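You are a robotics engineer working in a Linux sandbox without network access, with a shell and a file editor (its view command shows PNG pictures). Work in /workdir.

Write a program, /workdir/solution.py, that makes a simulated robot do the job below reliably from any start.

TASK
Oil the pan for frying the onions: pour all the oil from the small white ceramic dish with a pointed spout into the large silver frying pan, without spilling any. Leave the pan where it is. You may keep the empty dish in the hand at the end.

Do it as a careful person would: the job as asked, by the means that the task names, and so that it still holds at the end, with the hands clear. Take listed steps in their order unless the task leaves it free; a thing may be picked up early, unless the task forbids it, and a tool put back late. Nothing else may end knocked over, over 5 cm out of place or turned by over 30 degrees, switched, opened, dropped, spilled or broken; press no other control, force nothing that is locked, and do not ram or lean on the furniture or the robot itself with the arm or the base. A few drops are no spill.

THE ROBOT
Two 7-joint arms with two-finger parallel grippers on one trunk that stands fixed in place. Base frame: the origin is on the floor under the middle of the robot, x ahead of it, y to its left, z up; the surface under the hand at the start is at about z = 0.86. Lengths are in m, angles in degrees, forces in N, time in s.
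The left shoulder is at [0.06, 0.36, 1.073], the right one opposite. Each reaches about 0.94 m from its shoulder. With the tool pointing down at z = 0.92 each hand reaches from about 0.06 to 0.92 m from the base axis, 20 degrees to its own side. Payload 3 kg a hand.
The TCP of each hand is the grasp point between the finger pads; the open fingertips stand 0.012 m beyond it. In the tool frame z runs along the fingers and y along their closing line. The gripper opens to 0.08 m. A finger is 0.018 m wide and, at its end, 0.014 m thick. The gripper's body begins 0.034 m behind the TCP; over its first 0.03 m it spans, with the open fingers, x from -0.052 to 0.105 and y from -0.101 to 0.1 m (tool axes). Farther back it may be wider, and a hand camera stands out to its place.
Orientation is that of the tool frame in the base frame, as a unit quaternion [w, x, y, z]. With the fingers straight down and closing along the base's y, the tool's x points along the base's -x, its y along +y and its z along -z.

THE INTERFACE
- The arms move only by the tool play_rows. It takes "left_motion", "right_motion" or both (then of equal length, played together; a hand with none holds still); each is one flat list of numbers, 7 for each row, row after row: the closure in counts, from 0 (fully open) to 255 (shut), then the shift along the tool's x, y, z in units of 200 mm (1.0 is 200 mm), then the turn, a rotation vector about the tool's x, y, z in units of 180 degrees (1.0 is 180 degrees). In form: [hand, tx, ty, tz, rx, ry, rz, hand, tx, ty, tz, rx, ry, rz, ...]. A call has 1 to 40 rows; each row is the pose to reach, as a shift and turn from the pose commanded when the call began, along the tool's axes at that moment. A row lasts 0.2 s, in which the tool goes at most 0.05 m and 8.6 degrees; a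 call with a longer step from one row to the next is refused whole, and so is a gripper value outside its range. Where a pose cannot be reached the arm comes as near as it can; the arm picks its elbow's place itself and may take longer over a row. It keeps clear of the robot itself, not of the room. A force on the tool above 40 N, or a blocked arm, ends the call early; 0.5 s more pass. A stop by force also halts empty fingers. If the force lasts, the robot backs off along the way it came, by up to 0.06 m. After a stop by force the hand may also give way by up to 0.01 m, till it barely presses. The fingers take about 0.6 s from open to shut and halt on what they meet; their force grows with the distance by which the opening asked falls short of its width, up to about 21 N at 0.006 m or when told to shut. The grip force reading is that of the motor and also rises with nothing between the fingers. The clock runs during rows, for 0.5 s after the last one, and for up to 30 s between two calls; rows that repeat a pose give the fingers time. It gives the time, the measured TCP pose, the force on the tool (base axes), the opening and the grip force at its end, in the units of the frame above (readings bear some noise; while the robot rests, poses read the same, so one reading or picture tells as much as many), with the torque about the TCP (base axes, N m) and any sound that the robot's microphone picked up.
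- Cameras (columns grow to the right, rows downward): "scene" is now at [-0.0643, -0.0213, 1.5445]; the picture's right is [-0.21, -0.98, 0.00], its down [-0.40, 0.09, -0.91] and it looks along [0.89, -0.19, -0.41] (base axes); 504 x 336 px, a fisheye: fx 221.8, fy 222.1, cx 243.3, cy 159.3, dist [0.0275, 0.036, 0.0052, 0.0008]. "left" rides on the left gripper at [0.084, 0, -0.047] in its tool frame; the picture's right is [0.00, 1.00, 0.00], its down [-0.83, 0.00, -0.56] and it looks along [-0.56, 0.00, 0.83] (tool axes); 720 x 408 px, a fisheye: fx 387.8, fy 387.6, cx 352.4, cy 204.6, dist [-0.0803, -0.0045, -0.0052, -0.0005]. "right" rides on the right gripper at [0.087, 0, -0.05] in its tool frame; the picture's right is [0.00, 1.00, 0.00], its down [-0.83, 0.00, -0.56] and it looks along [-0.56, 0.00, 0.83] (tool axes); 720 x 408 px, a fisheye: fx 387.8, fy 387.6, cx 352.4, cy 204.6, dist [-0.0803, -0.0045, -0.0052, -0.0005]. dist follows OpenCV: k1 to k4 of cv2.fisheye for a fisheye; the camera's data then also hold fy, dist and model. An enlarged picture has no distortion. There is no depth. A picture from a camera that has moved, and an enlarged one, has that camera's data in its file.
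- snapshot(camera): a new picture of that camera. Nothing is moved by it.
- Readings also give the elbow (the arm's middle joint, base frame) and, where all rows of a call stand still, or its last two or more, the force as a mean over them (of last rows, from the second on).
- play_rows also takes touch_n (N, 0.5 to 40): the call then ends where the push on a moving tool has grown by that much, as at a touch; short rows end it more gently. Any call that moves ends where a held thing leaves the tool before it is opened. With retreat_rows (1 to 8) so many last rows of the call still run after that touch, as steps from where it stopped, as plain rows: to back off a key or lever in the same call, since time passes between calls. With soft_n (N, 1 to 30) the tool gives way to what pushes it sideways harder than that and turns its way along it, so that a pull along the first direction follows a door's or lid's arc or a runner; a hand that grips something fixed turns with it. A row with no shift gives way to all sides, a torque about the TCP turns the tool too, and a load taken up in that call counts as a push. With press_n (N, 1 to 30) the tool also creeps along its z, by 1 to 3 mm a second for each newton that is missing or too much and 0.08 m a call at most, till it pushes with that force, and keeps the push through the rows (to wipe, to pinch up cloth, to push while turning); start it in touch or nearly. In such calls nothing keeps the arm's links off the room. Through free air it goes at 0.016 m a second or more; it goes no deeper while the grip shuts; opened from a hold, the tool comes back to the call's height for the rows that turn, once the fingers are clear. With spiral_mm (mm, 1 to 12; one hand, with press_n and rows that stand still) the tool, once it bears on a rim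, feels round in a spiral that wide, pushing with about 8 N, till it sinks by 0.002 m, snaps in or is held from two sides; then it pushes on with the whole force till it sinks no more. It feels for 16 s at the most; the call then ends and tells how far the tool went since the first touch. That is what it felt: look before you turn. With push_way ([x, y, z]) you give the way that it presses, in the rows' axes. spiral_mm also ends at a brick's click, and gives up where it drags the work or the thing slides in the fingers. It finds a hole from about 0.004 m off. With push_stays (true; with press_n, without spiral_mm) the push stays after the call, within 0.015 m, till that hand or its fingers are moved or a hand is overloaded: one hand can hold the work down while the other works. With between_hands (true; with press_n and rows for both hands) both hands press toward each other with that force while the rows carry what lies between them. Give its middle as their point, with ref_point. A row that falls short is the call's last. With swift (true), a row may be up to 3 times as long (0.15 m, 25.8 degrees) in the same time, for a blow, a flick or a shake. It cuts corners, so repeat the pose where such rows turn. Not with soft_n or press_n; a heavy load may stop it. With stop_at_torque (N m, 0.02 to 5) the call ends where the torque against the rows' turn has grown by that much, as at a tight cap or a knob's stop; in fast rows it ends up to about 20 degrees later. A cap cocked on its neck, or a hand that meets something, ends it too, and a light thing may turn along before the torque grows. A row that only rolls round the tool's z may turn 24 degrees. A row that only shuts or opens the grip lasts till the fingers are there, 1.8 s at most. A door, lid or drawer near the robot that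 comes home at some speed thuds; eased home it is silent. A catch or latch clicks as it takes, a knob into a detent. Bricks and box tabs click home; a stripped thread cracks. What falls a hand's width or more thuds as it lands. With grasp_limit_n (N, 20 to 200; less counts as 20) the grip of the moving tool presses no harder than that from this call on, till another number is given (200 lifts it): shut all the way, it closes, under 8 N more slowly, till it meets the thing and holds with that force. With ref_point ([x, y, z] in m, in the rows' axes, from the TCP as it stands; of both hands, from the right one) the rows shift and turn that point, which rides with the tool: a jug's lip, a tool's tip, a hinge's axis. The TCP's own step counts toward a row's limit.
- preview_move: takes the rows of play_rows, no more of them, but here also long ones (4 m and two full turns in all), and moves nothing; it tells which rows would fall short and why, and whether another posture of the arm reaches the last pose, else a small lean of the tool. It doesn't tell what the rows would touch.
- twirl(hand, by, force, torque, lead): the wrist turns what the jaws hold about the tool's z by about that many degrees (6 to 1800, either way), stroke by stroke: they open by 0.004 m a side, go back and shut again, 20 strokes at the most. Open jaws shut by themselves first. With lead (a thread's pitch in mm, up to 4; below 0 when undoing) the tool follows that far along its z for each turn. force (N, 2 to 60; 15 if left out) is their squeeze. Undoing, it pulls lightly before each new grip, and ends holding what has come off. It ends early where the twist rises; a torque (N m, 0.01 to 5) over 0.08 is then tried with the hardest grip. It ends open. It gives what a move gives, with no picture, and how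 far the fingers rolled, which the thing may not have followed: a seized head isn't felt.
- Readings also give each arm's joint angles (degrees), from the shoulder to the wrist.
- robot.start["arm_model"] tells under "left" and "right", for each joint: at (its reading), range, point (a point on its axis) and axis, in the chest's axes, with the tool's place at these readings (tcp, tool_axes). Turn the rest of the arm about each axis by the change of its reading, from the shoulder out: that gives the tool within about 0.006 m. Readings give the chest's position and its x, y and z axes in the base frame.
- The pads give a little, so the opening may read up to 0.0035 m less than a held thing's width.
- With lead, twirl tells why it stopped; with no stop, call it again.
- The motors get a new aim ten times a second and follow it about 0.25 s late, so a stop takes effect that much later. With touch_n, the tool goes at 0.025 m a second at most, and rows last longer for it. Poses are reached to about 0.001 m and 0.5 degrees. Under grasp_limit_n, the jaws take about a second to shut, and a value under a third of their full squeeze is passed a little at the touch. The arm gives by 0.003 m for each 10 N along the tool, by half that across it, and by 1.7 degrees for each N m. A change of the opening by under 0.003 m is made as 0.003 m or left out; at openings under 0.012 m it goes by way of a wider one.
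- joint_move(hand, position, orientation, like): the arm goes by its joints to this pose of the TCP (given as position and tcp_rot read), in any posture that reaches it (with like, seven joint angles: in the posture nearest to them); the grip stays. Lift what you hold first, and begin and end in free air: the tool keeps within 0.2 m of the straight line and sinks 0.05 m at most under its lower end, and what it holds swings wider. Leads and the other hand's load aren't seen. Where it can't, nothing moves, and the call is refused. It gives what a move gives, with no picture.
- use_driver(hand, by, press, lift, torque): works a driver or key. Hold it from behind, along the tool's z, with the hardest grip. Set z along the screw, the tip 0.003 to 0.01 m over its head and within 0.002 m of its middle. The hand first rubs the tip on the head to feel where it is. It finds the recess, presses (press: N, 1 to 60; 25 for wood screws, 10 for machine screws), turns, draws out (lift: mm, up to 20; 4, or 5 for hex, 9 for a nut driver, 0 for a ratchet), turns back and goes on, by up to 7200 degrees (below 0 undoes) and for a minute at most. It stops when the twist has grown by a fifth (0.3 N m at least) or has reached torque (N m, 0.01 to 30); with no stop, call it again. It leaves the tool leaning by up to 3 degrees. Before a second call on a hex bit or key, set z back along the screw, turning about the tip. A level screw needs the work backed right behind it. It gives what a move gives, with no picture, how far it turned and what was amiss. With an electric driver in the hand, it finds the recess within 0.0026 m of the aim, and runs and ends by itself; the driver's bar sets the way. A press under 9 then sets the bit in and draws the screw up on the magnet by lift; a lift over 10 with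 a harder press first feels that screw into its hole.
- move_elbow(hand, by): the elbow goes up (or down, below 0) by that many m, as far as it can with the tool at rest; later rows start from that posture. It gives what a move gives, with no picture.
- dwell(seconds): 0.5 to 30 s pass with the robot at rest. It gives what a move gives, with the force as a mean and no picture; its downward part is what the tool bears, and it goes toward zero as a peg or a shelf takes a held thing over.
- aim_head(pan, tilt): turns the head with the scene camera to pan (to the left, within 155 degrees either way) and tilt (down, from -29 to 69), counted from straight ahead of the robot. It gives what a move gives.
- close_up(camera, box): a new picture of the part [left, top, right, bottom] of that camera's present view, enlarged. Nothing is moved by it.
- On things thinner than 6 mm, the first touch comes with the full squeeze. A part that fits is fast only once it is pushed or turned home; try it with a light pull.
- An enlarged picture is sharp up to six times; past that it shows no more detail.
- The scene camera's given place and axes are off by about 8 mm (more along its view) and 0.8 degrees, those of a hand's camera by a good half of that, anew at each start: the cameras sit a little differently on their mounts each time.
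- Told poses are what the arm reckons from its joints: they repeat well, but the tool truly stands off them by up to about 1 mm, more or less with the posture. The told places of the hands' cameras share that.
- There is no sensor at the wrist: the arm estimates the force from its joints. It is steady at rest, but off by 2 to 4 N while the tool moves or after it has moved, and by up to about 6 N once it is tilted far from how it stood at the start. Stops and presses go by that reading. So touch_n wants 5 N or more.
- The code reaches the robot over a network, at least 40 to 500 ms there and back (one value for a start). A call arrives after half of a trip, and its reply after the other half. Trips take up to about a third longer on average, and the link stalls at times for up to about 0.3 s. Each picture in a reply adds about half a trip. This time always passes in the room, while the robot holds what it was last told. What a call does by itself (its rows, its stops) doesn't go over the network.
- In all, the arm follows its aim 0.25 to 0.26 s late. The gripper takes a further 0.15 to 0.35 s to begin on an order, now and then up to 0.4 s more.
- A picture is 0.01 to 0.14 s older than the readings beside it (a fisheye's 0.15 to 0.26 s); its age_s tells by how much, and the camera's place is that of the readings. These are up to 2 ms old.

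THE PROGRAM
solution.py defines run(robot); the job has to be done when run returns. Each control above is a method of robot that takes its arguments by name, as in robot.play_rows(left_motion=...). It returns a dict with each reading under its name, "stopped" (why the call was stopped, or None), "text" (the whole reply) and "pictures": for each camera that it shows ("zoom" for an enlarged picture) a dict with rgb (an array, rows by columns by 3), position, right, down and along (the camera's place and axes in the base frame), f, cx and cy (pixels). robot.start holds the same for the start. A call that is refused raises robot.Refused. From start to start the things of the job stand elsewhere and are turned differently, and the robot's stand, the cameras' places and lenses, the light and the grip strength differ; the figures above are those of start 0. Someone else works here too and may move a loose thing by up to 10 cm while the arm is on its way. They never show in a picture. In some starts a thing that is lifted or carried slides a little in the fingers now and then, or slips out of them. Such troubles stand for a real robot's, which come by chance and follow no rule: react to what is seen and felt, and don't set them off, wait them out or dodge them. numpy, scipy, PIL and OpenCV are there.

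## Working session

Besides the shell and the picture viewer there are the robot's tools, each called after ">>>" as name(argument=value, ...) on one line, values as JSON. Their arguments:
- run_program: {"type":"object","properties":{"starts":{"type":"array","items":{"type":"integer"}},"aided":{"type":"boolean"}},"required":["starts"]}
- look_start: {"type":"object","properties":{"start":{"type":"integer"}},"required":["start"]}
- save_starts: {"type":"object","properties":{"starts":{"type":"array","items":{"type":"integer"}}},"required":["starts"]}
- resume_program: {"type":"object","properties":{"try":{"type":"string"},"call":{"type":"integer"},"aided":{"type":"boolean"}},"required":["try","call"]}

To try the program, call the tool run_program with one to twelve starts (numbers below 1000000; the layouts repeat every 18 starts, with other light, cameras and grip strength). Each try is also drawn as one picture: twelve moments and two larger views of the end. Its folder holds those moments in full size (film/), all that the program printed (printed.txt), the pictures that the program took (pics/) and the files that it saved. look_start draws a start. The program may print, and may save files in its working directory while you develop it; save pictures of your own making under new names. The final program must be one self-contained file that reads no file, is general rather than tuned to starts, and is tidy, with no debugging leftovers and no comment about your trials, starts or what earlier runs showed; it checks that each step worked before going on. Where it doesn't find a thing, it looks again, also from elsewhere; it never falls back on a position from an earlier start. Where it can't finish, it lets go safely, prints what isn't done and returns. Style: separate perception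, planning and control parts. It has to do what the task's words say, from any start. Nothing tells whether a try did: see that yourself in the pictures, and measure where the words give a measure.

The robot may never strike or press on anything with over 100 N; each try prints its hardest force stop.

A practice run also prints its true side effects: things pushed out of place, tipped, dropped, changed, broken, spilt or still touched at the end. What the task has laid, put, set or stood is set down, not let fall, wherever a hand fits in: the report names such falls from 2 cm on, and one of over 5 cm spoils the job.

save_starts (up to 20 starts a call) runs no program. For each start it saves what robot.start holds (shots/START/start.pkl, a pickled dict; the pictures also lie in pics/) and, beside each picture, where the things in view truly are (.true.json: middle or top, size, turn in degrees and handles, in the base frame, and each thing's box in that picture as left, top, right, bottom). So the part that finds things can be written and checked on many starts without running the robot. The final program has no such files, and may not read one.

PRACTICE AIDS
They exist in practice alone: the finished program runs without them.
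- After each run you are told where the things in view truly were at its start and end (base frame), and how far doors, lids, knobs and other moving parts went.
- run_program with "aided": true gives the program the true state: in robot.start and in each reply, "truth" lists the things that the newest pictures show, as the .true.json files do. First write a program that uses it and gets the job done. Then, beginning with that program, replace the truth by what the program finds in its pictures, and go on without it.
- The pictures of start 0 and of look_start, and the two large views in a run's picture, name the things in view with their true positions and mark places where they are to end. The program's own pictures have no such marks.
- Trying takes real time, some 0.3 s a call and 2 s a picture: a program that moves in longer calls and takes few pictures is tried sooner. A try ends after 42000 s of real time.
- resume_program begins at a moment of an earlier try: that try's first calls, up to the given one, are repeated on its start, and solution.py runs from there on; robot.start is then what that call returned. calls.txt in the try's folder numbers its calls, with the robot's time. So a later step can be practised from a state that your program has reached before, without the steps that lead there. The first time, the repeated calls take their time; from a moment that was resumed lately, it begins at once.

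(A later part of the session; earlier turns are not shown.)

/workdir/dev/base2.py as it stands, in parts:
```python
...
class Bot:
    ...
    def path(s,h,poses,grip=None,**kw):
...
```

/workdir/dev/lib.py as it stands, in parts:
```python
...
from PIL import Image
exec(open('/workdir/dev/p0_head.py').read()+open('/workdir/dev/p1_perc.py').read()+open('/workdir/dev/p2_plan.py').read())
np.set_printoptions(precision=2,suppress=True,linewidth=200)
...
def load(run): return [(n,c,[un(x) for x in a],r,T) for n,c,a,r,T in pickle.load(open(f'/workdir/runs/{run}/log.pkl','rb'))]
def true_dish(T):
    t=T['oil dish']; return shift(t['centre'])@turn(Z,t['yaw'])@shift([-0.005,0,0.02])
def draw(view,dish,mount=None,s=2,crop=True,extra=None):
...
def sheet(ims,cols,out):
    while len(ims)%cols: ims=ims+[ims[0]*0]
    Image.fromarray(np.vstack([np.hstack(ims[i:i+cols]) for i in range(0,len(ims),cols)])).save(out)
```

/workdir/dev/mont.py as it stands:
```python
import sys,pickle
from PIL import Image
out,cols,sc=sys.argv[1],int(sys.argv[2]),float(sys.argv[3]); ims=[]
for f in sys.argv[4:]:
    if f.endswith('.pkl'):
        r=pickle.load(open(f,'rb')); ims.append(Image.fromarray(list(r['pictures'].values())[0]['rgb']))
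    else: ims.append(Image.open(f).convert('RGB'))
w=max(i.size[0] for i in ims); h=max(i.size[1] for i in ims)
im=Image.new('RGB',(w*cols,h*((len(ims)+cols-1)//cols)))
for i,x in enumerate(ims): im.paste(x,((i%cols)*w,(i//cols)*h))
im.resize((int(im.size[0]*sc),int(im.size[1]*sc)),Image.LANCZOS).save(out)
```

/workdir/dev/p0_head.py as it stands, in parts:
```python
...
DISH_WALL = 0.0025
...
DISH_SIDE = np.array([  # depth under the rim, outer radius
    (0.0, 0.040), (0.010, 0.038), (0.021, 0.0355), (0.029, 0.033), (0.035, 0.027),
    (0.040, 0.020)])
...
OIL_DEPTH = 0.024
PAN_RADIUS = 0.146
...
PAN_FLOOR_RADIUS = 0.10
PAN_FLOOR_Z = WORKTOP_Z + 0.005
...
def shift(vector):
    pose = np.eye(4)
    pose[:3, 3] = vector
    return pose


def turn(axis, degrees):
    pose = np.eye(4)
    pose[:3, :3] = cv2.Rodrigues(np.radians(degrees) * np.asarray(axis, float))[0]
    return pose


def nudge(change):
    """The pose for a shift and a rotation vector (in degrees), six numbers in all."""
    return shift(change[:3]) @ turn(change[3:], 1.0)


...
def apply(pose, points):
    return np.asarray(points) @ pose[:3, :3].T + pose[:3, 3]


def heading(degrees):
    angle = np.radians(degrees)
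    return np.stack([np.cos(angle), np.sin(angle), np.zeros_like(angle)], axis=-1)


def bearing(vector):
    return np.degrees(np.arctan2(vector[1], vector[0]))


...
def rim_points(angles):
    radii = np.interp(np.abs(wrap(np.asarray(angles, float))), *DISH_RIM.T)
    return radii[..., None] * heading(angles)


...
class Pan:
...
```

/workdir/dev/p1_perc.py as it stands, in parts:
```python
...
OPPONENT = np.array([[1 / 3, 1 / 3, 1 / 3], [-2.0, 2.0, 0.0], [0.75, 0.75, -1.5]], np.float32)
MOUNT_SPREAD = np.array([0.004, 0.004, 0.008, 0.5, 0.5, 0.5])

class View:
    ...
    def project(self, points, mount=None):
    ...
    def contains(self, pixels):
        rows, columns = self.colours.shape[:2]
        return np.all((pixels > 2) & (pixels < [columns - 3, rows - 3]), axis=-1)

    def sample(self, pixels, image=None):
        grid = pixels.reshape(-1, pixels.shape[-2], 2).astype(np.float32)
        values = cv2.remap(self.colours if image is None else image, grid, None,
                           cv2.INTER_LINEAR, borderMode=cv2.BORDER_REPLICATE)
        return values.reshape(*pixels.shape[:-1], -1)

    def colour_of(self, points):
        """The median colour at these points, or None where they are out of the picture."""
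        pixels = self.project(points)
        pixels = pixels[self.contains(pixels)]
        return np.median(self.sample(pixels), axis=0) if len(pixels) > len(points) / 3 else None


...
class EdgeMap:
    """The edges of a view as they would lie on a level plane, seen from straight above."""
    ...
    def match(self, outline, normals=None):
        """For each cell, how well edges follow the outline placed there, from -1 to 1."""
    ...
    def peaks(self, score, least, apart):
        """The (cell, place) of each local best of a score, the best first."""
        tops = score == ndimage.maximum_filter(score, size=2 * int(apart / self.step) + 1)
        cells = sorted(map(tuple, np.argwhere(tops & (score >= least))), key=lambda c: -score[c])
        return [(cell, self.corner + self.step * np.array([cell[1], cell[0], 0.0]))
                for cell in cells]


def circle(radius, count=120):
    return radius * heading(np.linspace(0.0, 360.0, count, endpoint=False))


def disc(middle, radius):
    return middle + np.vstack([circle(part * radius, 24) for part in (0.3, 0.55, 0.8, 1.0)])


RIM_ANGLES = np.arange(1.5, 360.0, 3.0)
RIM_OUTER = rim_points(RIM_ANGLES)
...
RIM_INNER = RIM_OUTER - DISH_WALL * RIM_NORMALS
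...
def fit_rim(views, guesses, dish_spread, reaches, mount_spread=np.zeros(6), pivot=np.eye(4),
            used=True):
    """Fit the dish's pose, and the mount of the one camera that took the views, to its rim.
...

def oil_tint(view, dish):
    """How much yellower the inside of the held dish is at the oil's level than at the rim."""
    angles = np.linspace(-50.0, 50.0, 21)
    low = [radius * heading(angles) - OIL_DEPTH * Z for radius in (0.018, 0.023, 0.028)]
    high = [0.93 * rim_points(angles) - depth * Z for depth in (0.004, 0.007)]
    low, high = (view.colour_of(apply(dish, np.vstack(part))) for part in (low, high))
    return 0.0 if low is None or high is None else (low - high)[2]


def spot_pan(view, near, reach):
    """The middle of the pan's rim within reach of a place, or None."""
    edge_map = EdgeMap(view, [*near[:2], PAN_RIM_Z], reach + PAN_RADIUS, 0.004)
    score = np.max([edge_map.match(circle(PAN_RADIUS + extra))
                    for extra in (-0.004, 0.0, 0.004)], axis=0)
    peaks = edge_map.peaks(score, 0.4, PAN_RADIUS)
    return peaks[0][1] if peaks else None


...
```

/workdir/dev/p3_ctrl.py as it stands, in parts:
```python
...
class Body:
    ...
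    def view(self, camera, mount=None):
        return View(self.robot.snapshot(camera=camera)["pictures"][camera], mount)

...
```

```bash
cd /workdir && cut -c1-175 runs/012_start9/dbg.txt | sed -n '5,60p'; echo; grep -E "track|left rows|bowls|tint" runs/012_start10/dbg.txt | cut -c1-150
```

```text
    handle_bearing 53.0
#6 t=11.8 left rows=6 p=[0.4847, 0.3603, 1.1939] w=0.08 q=[  2 -12  -2 111   0 100   0]  
    spot_dishes [(array([0.498, 0.294]), -12), (array([0.696, 0.144]), 138), (array([0.692, 0.548]), 48), (array([0.746, 0.126]), -156)]
#8 t=15.1 left rows=6 p=[0.483, 0.2936, 1.2492] w=0.08 q=[  4 -23   4 116   1  87   8]  
    spot_bowls [0.875 0.434]/0.056 [0.764 0.587]/0.092 [0.731 0.386]/0.072 [0.836 0.299]/0.060
#10 t=18.6 left rows=10 p=[0.4988, 0.2953, 1.0604] w=0.08 q=[ -1 -10   4 130  15  74  42]  
    spot_dishes [(array([0.5  , 0.292]), -6)]
#12 t=23.4 left rows=16 p=[0.4644, 0.3282, 1.0321] w=0.08 q=[  8 -24  -5 150   0  51 -41]  
    spot_dishes [(array([0.498, 0.292]), -12)]
    measure_dish [0.498 0.294 0.9  ] -8 sup 0.37 mount [ 1.694  0.366 -0.242] [0.098 0.266 0.109] err [-0.47  -1.426 -0.107] yaw -0 tilt 0/0
#14 t=27.4 left rows=12 p=[0.6794, 0.1436, 1.25] w=0.08 q=[14 22  7 62 -3 96 20]  
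    spot_bowls [0.884 0.428]/0.056 [0.737 0.383]/0.072 [1.016 0.494]/0.056
#16 t=30.9 left rows=10 p=[0.6982, 0.1458, 1.0599] w=0.08 q=[11 30  4 78 15 83 56]  
    spot_dishes []
#18 t=34.9 left rows=12 p=[0.4847, 0.3601, 1.194] w=0.08 q=[  2 -12  -2 111   0 100   0]  
    spot_dishes [(array([0.498, 0.294]), -12), (array([0.698, 0.15 ]), 144), (array([0.748, 0.132]), -150), (array([0.698, 0.556]), -138)]
#20 t=38.1 left rows=6 p=[0.4827, 0.2939, 1.2491] w=0.08 q=[  4 -23   4 116   2  87   8]  
    spot_bowls [0.878 0.437]/0.056 [0.764 0.587]/0.092 [0.734 0.386]/0.076 [0.839 0.299]/0.060
#22 t=41.6 left rows=10 p=[0.4998, 0.2951, 1.0607] w=0.08 q=[ -1 -10   4 130  15  74  41]  
    spot_dishes [(array([0.504, 0.294]), -12)]
#24 t=46.5 left rows=16 p=[0.4641, 0.3287, 1.0316] w=0.08 q=[  8 -24  -5 150   1  50 -41]  
    spot_dishes [(array([0.498, 0.292]), -12)]
    measure_dish [0.497 0.295 0.9  ] -9 sup 0.44 mount [ 2.138 -0.308 -0.161] [0.018 0.211 0.045] err [-0.726 -0.936 -0.049] yaw -1 tilt 0/0
#26 t=50.5 left rows=12 p=[0.6819, 0.1493, 1.251] w=0.08 q=[14 22  7 62 -3 96 20]  
    spot_bowls [0.886 0.431]/0.056 [0.739 0.383]/0.072 [1.018 0.497]/0.056 [0.736 0.53 ]/0.064
#28 t=54.0 left rows=10 p=[0.6991, 0.1506, 1.0598] w=0.08 q=[11 30  3 77 15 84 55]  
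    spot_dishes []
#30 t=57.6 left rows=10 p=[0.4845, 0.1389, 1.1924] w=0.08 q=[ 14  -4  10 103   8  98  24]  
    spot_dishes [(array([0.502, 0.288]), -6), (array([0.694, 0.33 ]), -144), (array([0.744, 0.346]), 150)]
#32 t=61.0 left rows=7 p=[0.4869, 0.2882, 1.2506] w=0.08 q=[  8 -22   2 116   0  87   9]  
    spot_bowls [0.876 0.434]/0.056 [0.762 0.587]/0.092 [0.732 0.386]/0.076 [0.84  0.296]/0.056
#34 t=64.5 left rows=10 p=[0.5025, 0.2894, 1.0599] w=0.08 q=[  2  -9   1 129  15  74  42]  
    spot_dishes [(array([0.504, 0.292]), -6)]
#36 t=69.3 left rows=16 p=[0.4676, 0.3219, 1.0327] w=0.08 q=[ 11 -23  -6 149   0  51 -40]  
    spot_dishes [(array([0.498, 0.294]), -12)]
    measure_dish [0.497 0.295 0.9  ] -8 sup 0.80 mount [ 1.484 -0.222 -0.03 ] [ 0.105  0.377 -0.122] err [-0.623 -0.982 -0.092] yaw -0 tilt 0/0
    plan_grasps [-90, -105, 105]
#38 t=74.6 left rows=8 p=[0.4745, 0.2429, 0.9809] w=0.0295 q=[  2 -16  16 153 -13  35  20]  
    refine_dish sup 0.96 moved [0.154 0.157] mount [ 1.321 -0.104 -0.799] err [-0.596 -0.816 -0.088] yaw -0 tilt 0/0
#40 t=77.5 left rows=7 p=[0.4861, 0.2534, 0.9246] w=0.0295 q=[ -2  -6  18 153 -24  26  28]  
    refine_dish sup 0.93 moved [0.037 0.207] mount [ 1.267 -0.101 -1.096] err [-0.613 -0.783 -0.061] yaw -0 tilt 0/0
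#42 t=80.0 left rows=6 p=[0.4927, 0.2573, 0.8941] w=0.0295 q=[ -4   0  17 152 -32  22  33]  
    refine_dish sup 0.94 moved [0.057 0.026] mount [ 1.209 -0.167 -1.047] err [-0.665 -0.784 -0.04 ] yaw -0 tilt 0/0
#44 t=82.8 left rows=4 p=[0.4925, 0.2573, 0.8947] w=0.0042 q=[ -4   0  17 152 -32  22  33]  
    spot_pan [ 0.564 -0.192  0.921]
#46 t=85.6 left rows=6 p=[0.4921, 0.2575, 0.9239] w=0.0042 q=[ -3  -6  17 152 -24  26  26]  
    track_in_hand sup 0.87 moved [3.567 9.162] depth 4.0 tilt 1 err [ 3.586  0.263 -0.701] yaw -9 tilt 1/0
#48 t=92.5 left rows=26 p=[0.5958, -0.1348, 0.9758] w=0.0042 q=[ 10  39  39  89 -17  50 -89]  
    track_in_hand sup 0.89 moved [2.754 1.572] depth 6.5 tilt 1 err [-1.046 -0.578  0.258] yaw -6 tilt 1/1
    spot_pan [ 0.56  -0.188  0.921]
#51 t=95.7 left rows=6 p=[0.5938, -0.1349, 0.9303] w=0.0042 q=[ 19  38  29  93 -32  43 -79]  
    track_in_hand sup 0.97 moved [0.908 0.437] depth 5.8 tilt 15 err [-1.44  -1.99  -0.105] yaw -8 tilt 15/16
    oil_tint 0.2634809
#54 t=103.4 left rows=29 p=[0.5508, -0.1642, 0.9985] w=0.0042 q=[ 63  42   0  91 -94  88 -42]  
    track_in_hand sup 1.00 moved [1.461 1.196] depth 5.7 tilt 100 err [-0.104 -0.208 -0.381] yaw 28 tilt 100/101
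#57 t=109.0 left rows=18 p=[0.5944, -0.1341, 0.9293] w=0.0042 q=[ 20  38  28  93 -30  43 -79]  

#6 t=10.3 left rows=6 p=[0.4854, 0.3601, 1.1934] w=0.0801 q=[  2 -12  -2 111   0 100   0]  
#8 t=13.1 left rows=6 p=[0.4983, 0.3742, 1.2502] w=0.0801 q=[  1 -21  -2 114  -1  87  -1]  
    spot_bowls [0.759 0.586]/0.092 [0.873 0.445]/0.056 [0.726 0.391]/0.076 [0.837 0.31 ]/0.056
#10 t=16.0 left rows=10 p=[0.5155, 0.3741, 1.0595] w=0.0801 q=[ -4  -6  -2 126  12  76  34]  
#12 t=20.1 left rows=16 p=[0.48, 0.4082, 1.0321] w=0.0801 q=[  4 -21 -11 147  -1  51 -51]  
#14 t=26.4 left rows=19 p=[0.5081, 0.4296, 0.9809] w=0.0304 q=[  22   -6  -35  137   11   56 -178]  
#16 t=28.6 left rows=7 p=[0.5051, 0.4162, 0.9252] w=0.0304 q=[  23    0  -34  141   18   48 -182]  
#18 t=30.5 left rows=6 p=[0.5013, 0.4087, 0.8937] w=0.0304 q=[  24    4  -33  142   22   44 -186]  
#20 t=32.7 left rows=4 p=[0.5013, 0.4088, 0.894] w=0.0042 q=[  24    4  -33  142   23   44 -186]  
#22 t=34.8 left rows=6 p=[0.5016, 0.4085, 0.9242] w=0.0042 q=[  23    0  -33  142   17   47 -181]  
    track_in_hand sup 0.74 moved [ 0.626 10.035] depth 6.2 tilt 1 err [ 1.731 -1.765  0.465] yaw 11 tilt 1/0
#24 t=41.2 left rows=27 p=[0.6033, -0.1232, 0.9732] w=0.0034 q=[  50   34  -13   88   25   53 -117]  
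    track_in_hand sup 0.71 moved [14.097  9.862] depth -7.7 tilt 1 err [ 1.885 -1.023 -0.224] yaw 1 tilt 1/1
#27 t=43.3 left rows=6 p=[0.6052, -0.129, 0.9335] w=0.0034 q=[  60   36  -21   95   15   37 -110]  
    track_in_hand sup 0.68 moved [0.815 0.603] depth -8.4 tilt 15 err [ 1.803 -0.619 -0.776] yaw 1 tilt 15/15
    oil_tint 0.23944442
#30 t=50.1 left rows=29 p=[0.5543, -0.1525, 1.0012] w=0.0034 q=[119  87 -82 107 -27  26 -51]  
    track_in_hand sup 0.82 moved [1.721 2.009] depth -9.1 tilt 100 err [ 1.952 -1.438  0.09 ] yaw -13 tilt 100/101
#33 t=54.6 left rows=18 p=[0.6043, -0.1295, 0.9325] w=0.0034 q=[  60   36  -20   95   14   37 -109]  
    track_in_hand sup 0.68 moved [1.133 0.878] depth -8.7 tilt 16 err [ 1.186 -0.795 -0.224] yaw -0 tilt 16/16
    oil_tint 0.021611504
#36 t=56.8 left rows=6 p=[0.6082, -0.1272, 1.0095] w=0.0034 q=[  50   32  -14   85   22   57 -114]  
    track_in_hand sup 0.76 moved [1.32  2.985] depth -8.8 tilt 3 err [ 1.648 -0.19  -0.153] yaw 2 tilt 3/3
```

```bash
cd /workdir/dev && cat > t_meas.py <<'E'
from lib import *
import glob,os
ims=[]
for run in sorted(glob.glob('/workdir/runs/012_*')):
    run=os.path.basename(run); L=load(run)
    for m in [e for e in L if e[0]=='measure_dish']:
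        views,gs=m[2]; T=true_dish(m[4]); d,mo,_=m[3]
        for v in views: v.mount=mo
        sup=fit_rim(views,[d]*3,np.full(6,1e-6),(6,))[2]
        own=[(fit_rim([v],[d],[0.01,0.01,1e-5,0.01,0.01,6],(6,4,3))) for v in views]
        print(run,np.array(sup),[((o[0]-d)[:2,3]*1e3).round(1).tolist()+[round(o[2][0],2)] for o in own],[round(v.picture['age_s'],2) for v in views])
        if run=='012_start9': ims+=[draw(v,d,mo) for v in views]
sheet([i[::2,::2] for i in ims[:6]],6,'/tmp/m.png')
E
python3 t_meas.py; cd ..; for s in 2 3 5 6 8 9 10; do grep -h -E "tint" runs/012_start$s/dbg.txt | tr -d '\n'; grep -h "bowls" runs/012_start$s/dbg.txt | tail -1; done
```

```text
012_start10 [0.53 0.98 0.85] [[-0.5, -0.0, np.float64(0.56)], [0.1, 0.1, np.float64(0.97)], [0.0, -0.1, np.float64(0.85)]] [0.23, 0.21, 0.24]
012_start2 [0.58 1.   0.83] [[-0.3, -0.6, np.float64(0.62)], [0.0, 0.0, np.float64(1.0)], [0.1, 0.1, np.float64(0.8)]] [0.2, 0.19, 0.19]
012_start3 [0.74 0.99 0.95] [[0.0, 0.1, np.float64(0.75)], [-0.0, 0.0, np.float64(0.99)], [-0.0, -0.0, np.float64(0.94)]] [0.22, 0.22, 0.21]
012_start4 [0.67 1.   0.94] [[0.3, -0.2, np.float64(0.65)], [-0.1, 0.0, np.float64(1.0)], [-0.1, 0.1, np.float64(0.93)]] [0.21, 0.22, 0.21]
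012_start4 [0.6  1.   0.89] [[0.5, 0.2, np.float64(0.59)], [-0.0, 0.0, np.float64(1.0)], [-0.1, -0.0, np.float64(0.9)]] [0.21, 0.21, 0.23]
012_start5 [0.78 1.   0.86] [[-0.0, -0.1, np.float64(0.77)], [-0.1, 0.0, np.float64(1.0)], [0.1, 0.1, np.float64(0.84)]] [0.17, 0.18, 0.19]
012_start6 [0.86 1.   0.84] [[0.2, -0.2, np.float64(0.85)], [-0.1, 0.0, np.float64(1.0)], [-0.0, 0.0, np.float64(0.83)]] [0.19, 0.19, 0.19]
012_start8 [0.59 1.   0.88] [[-0.2, -0.2, np.float64(0.58)], [-0.0, 0.0, np.float64(1.0)], [0.0, 0.1, np.float64(0.86)]] [0.21, 0.2, 0.19]
012_start9 [0.37 1.   0.93] [[0.6, -0.2, np.float64(0.38)], [0.0, 0.0, np.float64(1.0)], [-0.0, 0.0, np.float64(0.92)]] [0.19, 0.2, 0.2]
012_start9 [0.44 1.   0.9 ] [[0.3, -0.2, np.float64(0.44)], [-0.0, 0.0, np.float64(1.0)], [-0.0, 0.0, np.float64(0.9)]] [0.18, 0.18, 0.18]
012_start9 [0.8  0.94 0.91] [[0.4, -0.0, np.float64(0.82)], [-0.1, -0.0, np.float64(0.94)], [-0.0, 0.1, np.float64(0.92)]] [0.17, 0.18, 0.18]
    oil_tint 0.08178852    oil_tint 0.075742856    spot_bowls [0.756 0.584]/0.092 [0.726 0.392]/0.072 [0.864 0.443]/0.056 [0.831 0.311]/0.056 [0.711 0.773]/0.104
    oil_tint 0.07574707    oil_tint 0.064359106    spot_bowls [0.883 0.496]/0.060 [0.766 0.637]/0.096 [0.736 0.442]/0.076 [0.847 0.364]/0.056 [0.733 0.847]/0.104
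    oil_tint 0.12554787    oil_tint 0.04289452    spot_bowls [0.757 0.645]/0.092 [0.724 0.456]/0.072 [0.862 0.507]/0.056 [0.823 0.372]/0.056 [0.742 0.867]/0.076
    oil_tint 0.08818021    oil_tint 0.04982871    spot_bowls [0.765 0.642]/0.096 [0.732 0.444]/0.076 [0.873 0.498]/0.056 [0.837 0.363]/0.056
    oil_tint 0.28493187    oil_tint 0.039918482    spot_bowls [0.82  0.446]/0.056 [0.703 0.59 ]/0.092 [0.67  0.392]/0.076 [0.784 0.308]/0.056
    oil_tint 0.2634809    oil_tint 0.10678863    spot_bowls [0.876 0.434]/0.056 [0.762 0.587]/0.092 [0.732 0.386]/0.076 [0.84  0.296]/0.056
    oil_tint 0.23944442    oil_tint 0.021611504    spot_bowls [0.759 0.586]/0.092 [0.873 0.445]/0.056 [0.726 0.391]/0.076 [0.837 0.31 ]/0.056
```

View /tmp/m.png

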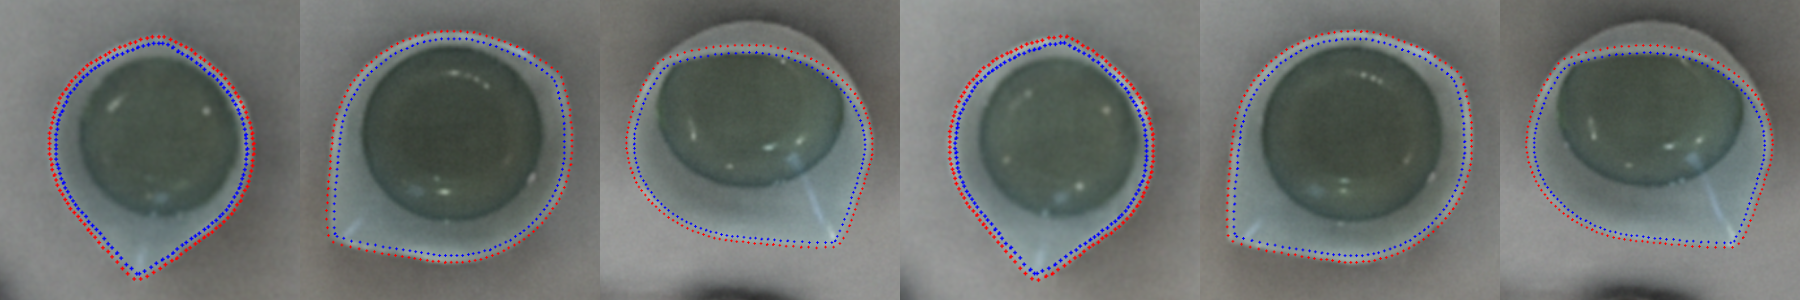

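```bash
cd /workdir/dev && cat > t_oil.py <<'E'
from lib import *
import glob,os
ims=[[],[]]
for run in sorted(glob.glob('/workdir/runs/012_*')):
    run=os.path.basename(run); L=load(run)
    es=[e for e in L if e[0]=='oil_tint']
    for k,e in enumerate(es):
        v,d=e[2]
        im=np.asarray(v.picture['rgb']).astype(np.uint8)
        c=v.project(apply(d,[[0,0,0]]))[0]; x=int(np.clip(c[0]-150,0,420))
        ims[k].append(np.ascontiguousarray(im[208:408,x:x+280]))
sheet(ims[0]+ims[1],len(ims[0]),'/tmp/m.png')
E
python3 t_oil.py; cd ..; python3 dev/mont.py /tmp/m2.png 3 0.8 $(ls runs/012_start2/pics/*right.png | tail -5 | sed -n '1p;3p;5p') $(ls runs/012_start8/pics/*right.png | tail -5 | sed -n '1p;3p;5p')
```

```text
(no output)
```

View /tmp/m.png

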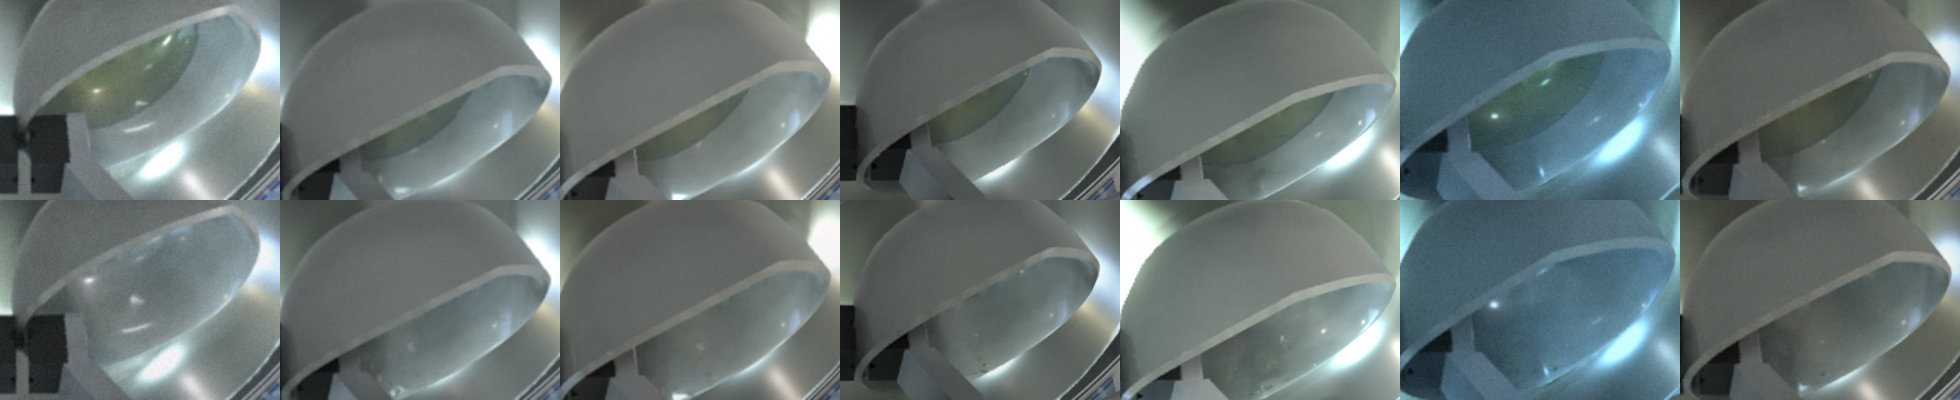

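View /tmp/m2.png

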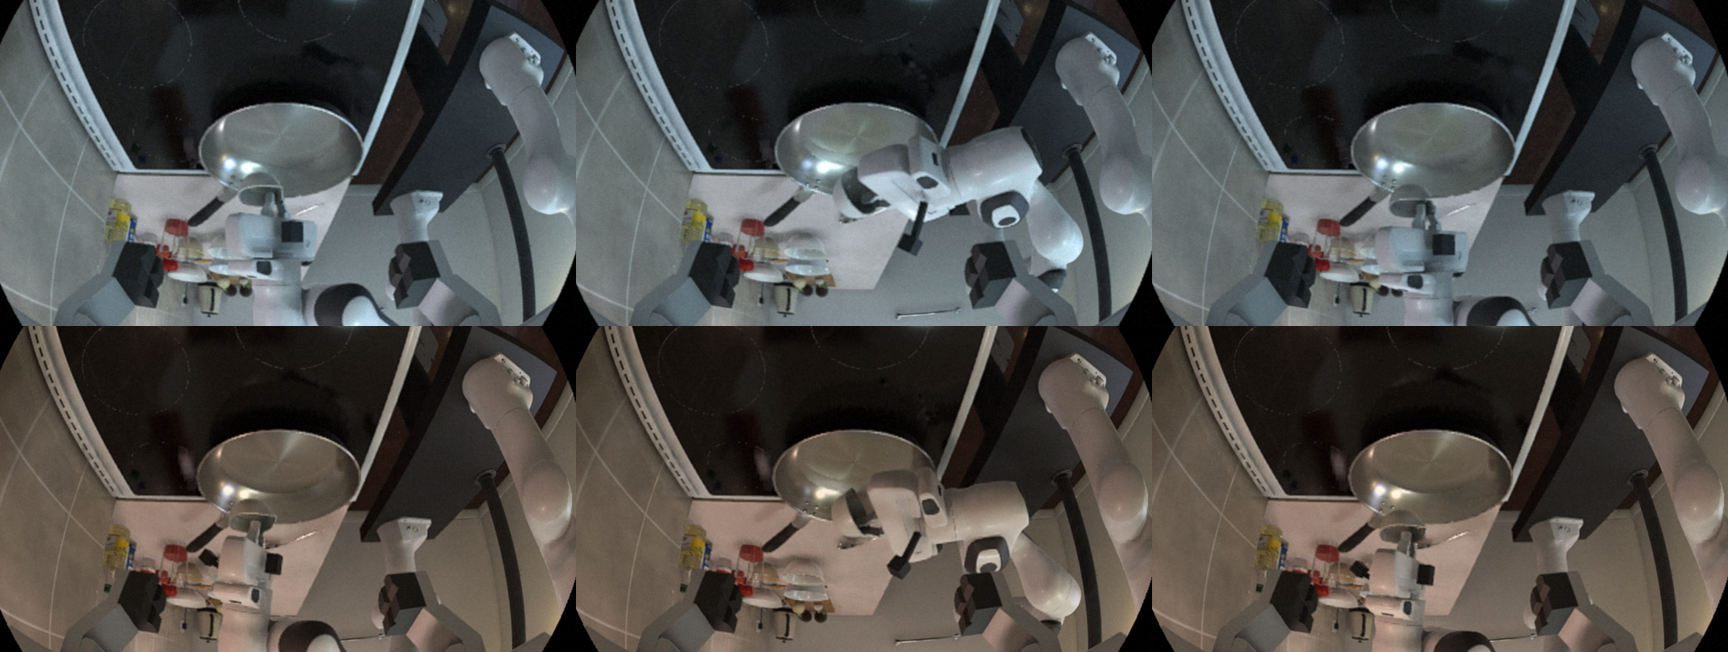

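```bash
cd /workdir && python3 - <<'E'
s=open('dev/p1_perc.py').read()
a=s.index('def oil_tint'); b=s.index('def spot_pan')
s=s[:a]+'''def seen_inside(view, dish, points):
    """Those of the points in the dish (in its frame) that its wall doesn't hide, placed."""
    camera = apply(np.linalg.inv(dish), (view.pose @ nudge(view.mount))[:3, 3])
    at_rim = points + (camera - points) * (points[:, 2:] / (points[:, 2:] - camera[2]))
    limit = np.linalg.norm(rim_points(bearing(at_rim.T)), axis=1) - DISH_WALL - 0.0015
    return apply(dish, points[np.linalg.norm(at_rim, axis=1) < limit])


def inner_radius(depth):
    return np.interp(depth, *DISH_SIDE.T) - DISH_WALL


def oil_depth(views, dish):
    """How far the oil's round edge lies under the rim of the standing dish."""
    depths = np.arange(0.010, 0.0341, 0.0005)

    def step_in_colour(view, depth):
        wall, oil = (view.colour_of(seen_inside(view, dish, ring)) for ring in (
            circle(inner_radius(depth - 0.0015)) - (depth - 0.0015) * Z,
            circle(inner_radius(depth) - 0.001) - depth * Z))
        return 0.0 if wall is None or oil is None else (wall - oil)[0]

    return depths[np.argmax([sum(step_in_colour(view, depth) for view in views)
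                             for depth in depths])]


def oil_tint(view, dish):
    """How much yellower the dish is inside, where oil would stand, than higher up its wall."""
    surface = np.vstack([circle(radius, 60) for radius in np.arange(0.003, 0.031, 0.003)])
    surface[:, 2] = -OIL_DEPTH - surface[:, :2] @ dish[2, :2] / dish[2, 2]
    wall = np.vstack([RIM_INNER * inner_radius(depth) / inner_radius(0.0) - depth * Z
                      for depth in (0.003, 0.006)])
    low, high = (view.colour_of(seen_inside(view, dish, part)) for part in (surface, wall))
    return 0.0 if low is None or high is None else (low - high)[2]


def pan_tint(view, pan):
    """How much yellower the pan's floor is than its wall."""
    floor = disc(np.r_[pan.middle[:2], PAN_FLOOR_Z], 0.8 * PAN_FLOOR_RADIUS)
    wall = pan.middle + circle(PAN_RADIUS - 0.012) - 0.02 * Z
    low, high = view.colour_of(floor), view.colour_of(wall)
    return 0.0 if low is None or high is None else (low - high)[2]


'''+s[b:]
open('dev/p1_perc.py','w').write(s)
E
cd dev; cat > t_oil.py <<'E'
from lib import *
import glob,os,json
for run in sorted(glob.glob('/workdir/runs/012_*')):
    run=os.path.basename(run); L=load(run)
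    m=[e for e in L if e[0]=='measure_dish'][-1]; vs=m[2][0]
    for v in vs: v.mount=m[3][1]
    print(run,'depth',[round(oil_depth([v],m[3][0])*1e3,1).item() for v in vs[1:]],'standing tint',np.array([oil_tint(v,m[3][0]) for v in vs]),'pour',np.array([oil_tint(*e[2]) for e in L if e[0]=='oil_tint']),end=' ')
    ps=[e for e in L if e[0]=='spot_pan']
    print('pan',np.array([pan_tint(e[2][0],Pan(ps[1][3],50)) for e in ps[1:]]))
E
python3 t_oil.py
```

```text
012_start10 depth [21.5, 22.0] standing tint [0.14 0.14 0.11] pour [0.23 0.01] pan [-0.01 -0.01 -0.    0.05]
012_start2 depth [22.5, 22.5] standing tint [0.13 0.13 0.11] pour [0.13 0.03] pan [0.   0.01 0.   0.06]
012_start3 depth [23.0, 23.5] standing tint [0.08 0.07 0.06] pour [0.17 0.07] pan [-0.01 -0.   -0.    0.02]
012_start4 depth [21.5, 22.0] standing tint [0.09 0.09 0.13] pour [] pan [0.01 0.02 0.02]
012_start5 depth [23.5, 24.0] standing tint [0.11 0.08 0.08] pour [0.14 0.05] pan [-0.01 -0.01 -0.    0.04]
012_start6 depth [20.5, 21.0] standing tint [0.1  0.08 0.09] pour [0.22 0.04] pan [-0.   -0.    0.01  0.04]
012_start8 depth [22.0, 21.5] standing tint [0.1  0.1  0.14] pour [0.23 0.06] pan [0.   0.01 0.01 0.05]
012_start9 depth [21.0, 22.0] standing tint [0.12 0.13 0.15] pour [0.19 0.09] pan [0.01 0.02 0.02 0.05]
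```

```bash
cd /workdir && python3 - <<'E'
s=open('dev/p1_perc.py').read()
a=s.index('def seen_inside'); b=s.index('def pan_tint')
s=s[:a]+'''def oil_edge(view, dish):
    """The oil's likeliest depth under the middle of the rim, and how plain its edge is there."""
    depths = np.arange(0.012, 0.0321, 0.0005)
    ways = heading(RIM_ANGLES)
    slopes = ways @ dish[2, :3] / dish[2, 2]

    def on_wall(levels, inset=0.0):
        radii = DISH_SIDE[1, 1]
        for _ in range(3):
            radii = np.interp(levels[:, None] + radii * slopes, *DISH_SIDE.T) - DISH_WALL - inset
        return radii[..., None] * ways - (levels[:, None] + radii * slopes)[..., None] * Z

    wall, oil = on_wall(depths - 0.002), on_wall(depths, 0.003)
    camera = apply(np.linalg.inv(dish), (view.pose @ nudge(view.mount))[:3, 3])
    at_rim = oil + (camera - oil) * oil[..., 2:] / (oil[..., 2:] - camera[2])
    wall, oil = view.project(apply(dish, wall)), view.project(apply(dish, oil))
    seen = (np.linalg.norm(at_rim, axis=-1) < DISH_SIDE[0, 1] - 1.5 * DISH_WALL) & view.contains(wall)
    steps = (view.sample(oil) - view.sample(wall)) @ OIL_COLOUR
    plain = [np.median(step[where]) if where.sum() > 10 else 0.0 for step, where in zip(steps, seen)]
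    return depths[np.argmax(plain)], max(plain)


'''+s[b:]
s=s.replace("MOUNT_SPREAD = ","OIL_COLOUR = np.array([-0.5, 0.0, 1.0])  # darker and yellower than the glaze\nMOUNT_SPREAD = ")
open('dev/p1_perc.py','w').write(s)
E
cd dev; cat > t_oil.py <<'E'
from lib import *
import glob,os,json,lib
for col in ([-0.5,0,1],[-1,0,0],[0,0,1]):
  lib.OIL_COLOUR=np.array(col,float); print(col)
  for run in sorted(glob.glob('/workdir/runs/012_*')):
    run=os.path.basename(run); L=load(run)
    m=[e for e in L if e[0]=='measure_dish'][-1]; vs=m[2][0]
    for v in vs: v.mount=m[3][1]
    f=lambda r:'%.1f/%.2f'%(r[0]*1e3,r[1])
    print(run,'standing',*[f(oil_edge(v,m[3][0])) for v in vs],'pour',*[f(oil_edge(*e[2])) for e in L if e[0]=='oil_tint'])
E
python3 t_oil.py
```

```text
[-0.5, 0, 1]
012_start10 standing 17.5/0.14 15.5/0.19 20.5/0.12 pour 24.5/0.16 12.0/0.04
012_start2 standing 15.0/0.13 16.5/0.16 20.5/0.10 pour 25.5/0.16 18.5/0.05
012_start3 standing 23.0/0.12 20.5/0.19 22.5/0.10 pour 26.5/0.17 12.0/0.05
012_start4 standing 17.0/0.17 17.0/0.21 22.0/0.12 pour
012_start5 standing 22.5/0.12 19.5/0.16 23.0/0.09 pour 27.0/0.17 12.0/0.04
012_start6 standing 19.0/0.12 16.0/0.13 19.0/0.10 pour 23.5/0.18 12.0/0.06
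012_start8 standing 17.0/0.16 16.5/0.17 21.5/0.10 pour 26.0/0.16 17.5/0.04
012_start9 standing 18.5/0.14 18.5/0.20 21.5/0.13 pour 25.5/0.15 12.0/0.04
[-1, 0, 0]
012_start10 standing 18.5/0.27 16.0/0.36 20.0/0.29 pour 22.5/0.21 12.0/0.06
012_start2 standing 20.5/0.25 18.5/0.31 20.5/0.28 pour 24.0/0.20 12.5/0.09
012_start3 standing 21.5/0.26 21.0/0.37 22.0/0.29 pour 25.5/0.21 12.0/0.08
012_start4 standing 17.5/0.31 18.0/0.38 20.5/0.30 pour
012_start5 standing 21.5/0.27 20.0/0.35 22.5/0.29 pour 25.0/0.22 12.0/0.06
012_start6 standing 17.5/0.28 17.0/0.33 19.0/0.31 pour 21.5/0.22 12.0/0.09
012_start8 standing 17.0/0.31 17.0/0.35 20.0/0.30 pour 24.0/0.16 18.5/0.05
012_start9 standing 18.5/0.29 18.5/0.38 20.5/0.32 pour 24.0/0.22 12.0/0.09
[0, 0, 1]
012_start10 standing 31.0/0.06 31.0/0.06 26.0/0.07 pour 25.5/0.10 16.0/0.00
012_start2 standing 31.0/0.06 31.0/0.07 26.5/0.08 pour 27.0/0.11 31.0/0.03
012_start3 standing 31.5/0.06 32.0/0.06 28.0/0.07 pour 28.0/0.11 27.0/0.02
012_start4 standing 32.0/0.04 32.0/0.06 25.5/0.08 pour
012_start5 standing 32.0/0.06 31.5/0.07 28.0/0.07 pour 28.5/0.10 12.5/0.01
012_start6 standing 31.0/0.08 31.0/0.09 25.5/0.08 pour 24.5/0.11 12.0/0.02
012_start8 standing 32.0/0.05 31.0/0.06 25.5/0.08 pour 30.0/0.10 30.5/0.02
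012_start9 standing 31.5/0.06 32.0/0.06 26.5/0.07 pour 27.0/0.10 20.0/0.02
```

```bash
cd /workdir/dev && cat > t_cand.py <<'E'
from lib import *
import glob,os
def cands(view,near,reach,scales=(1.0,)):
    em=EdgeMap(view,[*near[:2],0.9],reach+0.06,0.002); yaws=np.arange(0,360,6.); o=(RIM_OUTER+RIM_INNER)/2
    sc=np.array([np.max([em.match(apply(turn(Z,y),s*o)) for s in scales],axis=0) for y in yaws]); cl=cv2.blur(np.abs(em.edges),(70,70))
    out=[]
    for cell,place in em.peaks(sc.max(0)-0.5*cl,0.2,0.03)[:6]:
        by=sc[:,cell[0],cell[1]]; d=shift(place)@turn(Z,yaws[by.argmax()])
        d2,_,sup=fit_rim([view],[d],[0.01,0.01,0.005,0.01,0.01,6],(4,3))
        out.append((d,by.max(),cl[cell],by.max()-np.median(by),sup[0],oil_edge(view,d2)[1]))
    return out
R={(a,b):[] for a in (0,1) for b in (0,1)}
for run in sorted(glob.glob('/workdir/runs/012_*')):
    for e in load(os.path.basename(run)):
        if e[0]!='spot_dishes' or 'oil dish' not in e[4] or e[1]>62: continue
        T=true_dish(e[4])
        for c in cands(*e[2]): R[(len(e[2])>3,np.linalg.norm((c[0]-T)[:2,3])<0.015)].append(c[1:])
for k,v in R.items():
    v=np.array(v)
    if len(v): v=np.c_[v,v[:,0]-0.5*v[:,1]]; print('close' if k[0] else 'survey','true' if k[1] else 'false',len(v),'score clutter spout sup oil net\n',np.percentile(v,[0,10,50,90,100],axis=0))
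E
python3 t_cand.py
```

```text
survey false 67 score clutter spout sup oil net
 [[ 0.28  0.12  0.03  0.26 -0.01  0.21]
 [ 0.34  0.2   0.08  0.41  0.    0.22]
 [ 0.48  0.32  0.14  0.56  0.01  0.3 ]
 [ 0.53  0.38  0.18  0.74  0.07  0.37]
 [ 0.57  0.61  0.23  0.84  0.14  0.41]]
survey true 11 score clutter spout sup oil net
 [[0.71 0.23 0.12 0.45 0.09 0.54]
 [0.72 0.25 0.13 0.46 0.11 0.55]
 [0.76 0.28 0.17 0.64 0.13 0.63]
 [0.82 0.36 0.2  0.81 0.17 0.64]
 [0.83 0.4  0.2  0.85 0.17 0.65]]
close true 22 score clutter spout sup oil net
 [[0.68 0.29 0.12 0.55 0.09 0.52]
 [0.73 0.32 0.13 0.84 0.1  0.56]
 [0.79 0.33 0.16 0.93 0.13 0.62]
 [0.85 0.35 0.2  1.   0.21 0.68]
 [0.86 0.35 0.2  1.   0.22 0.69]]
```

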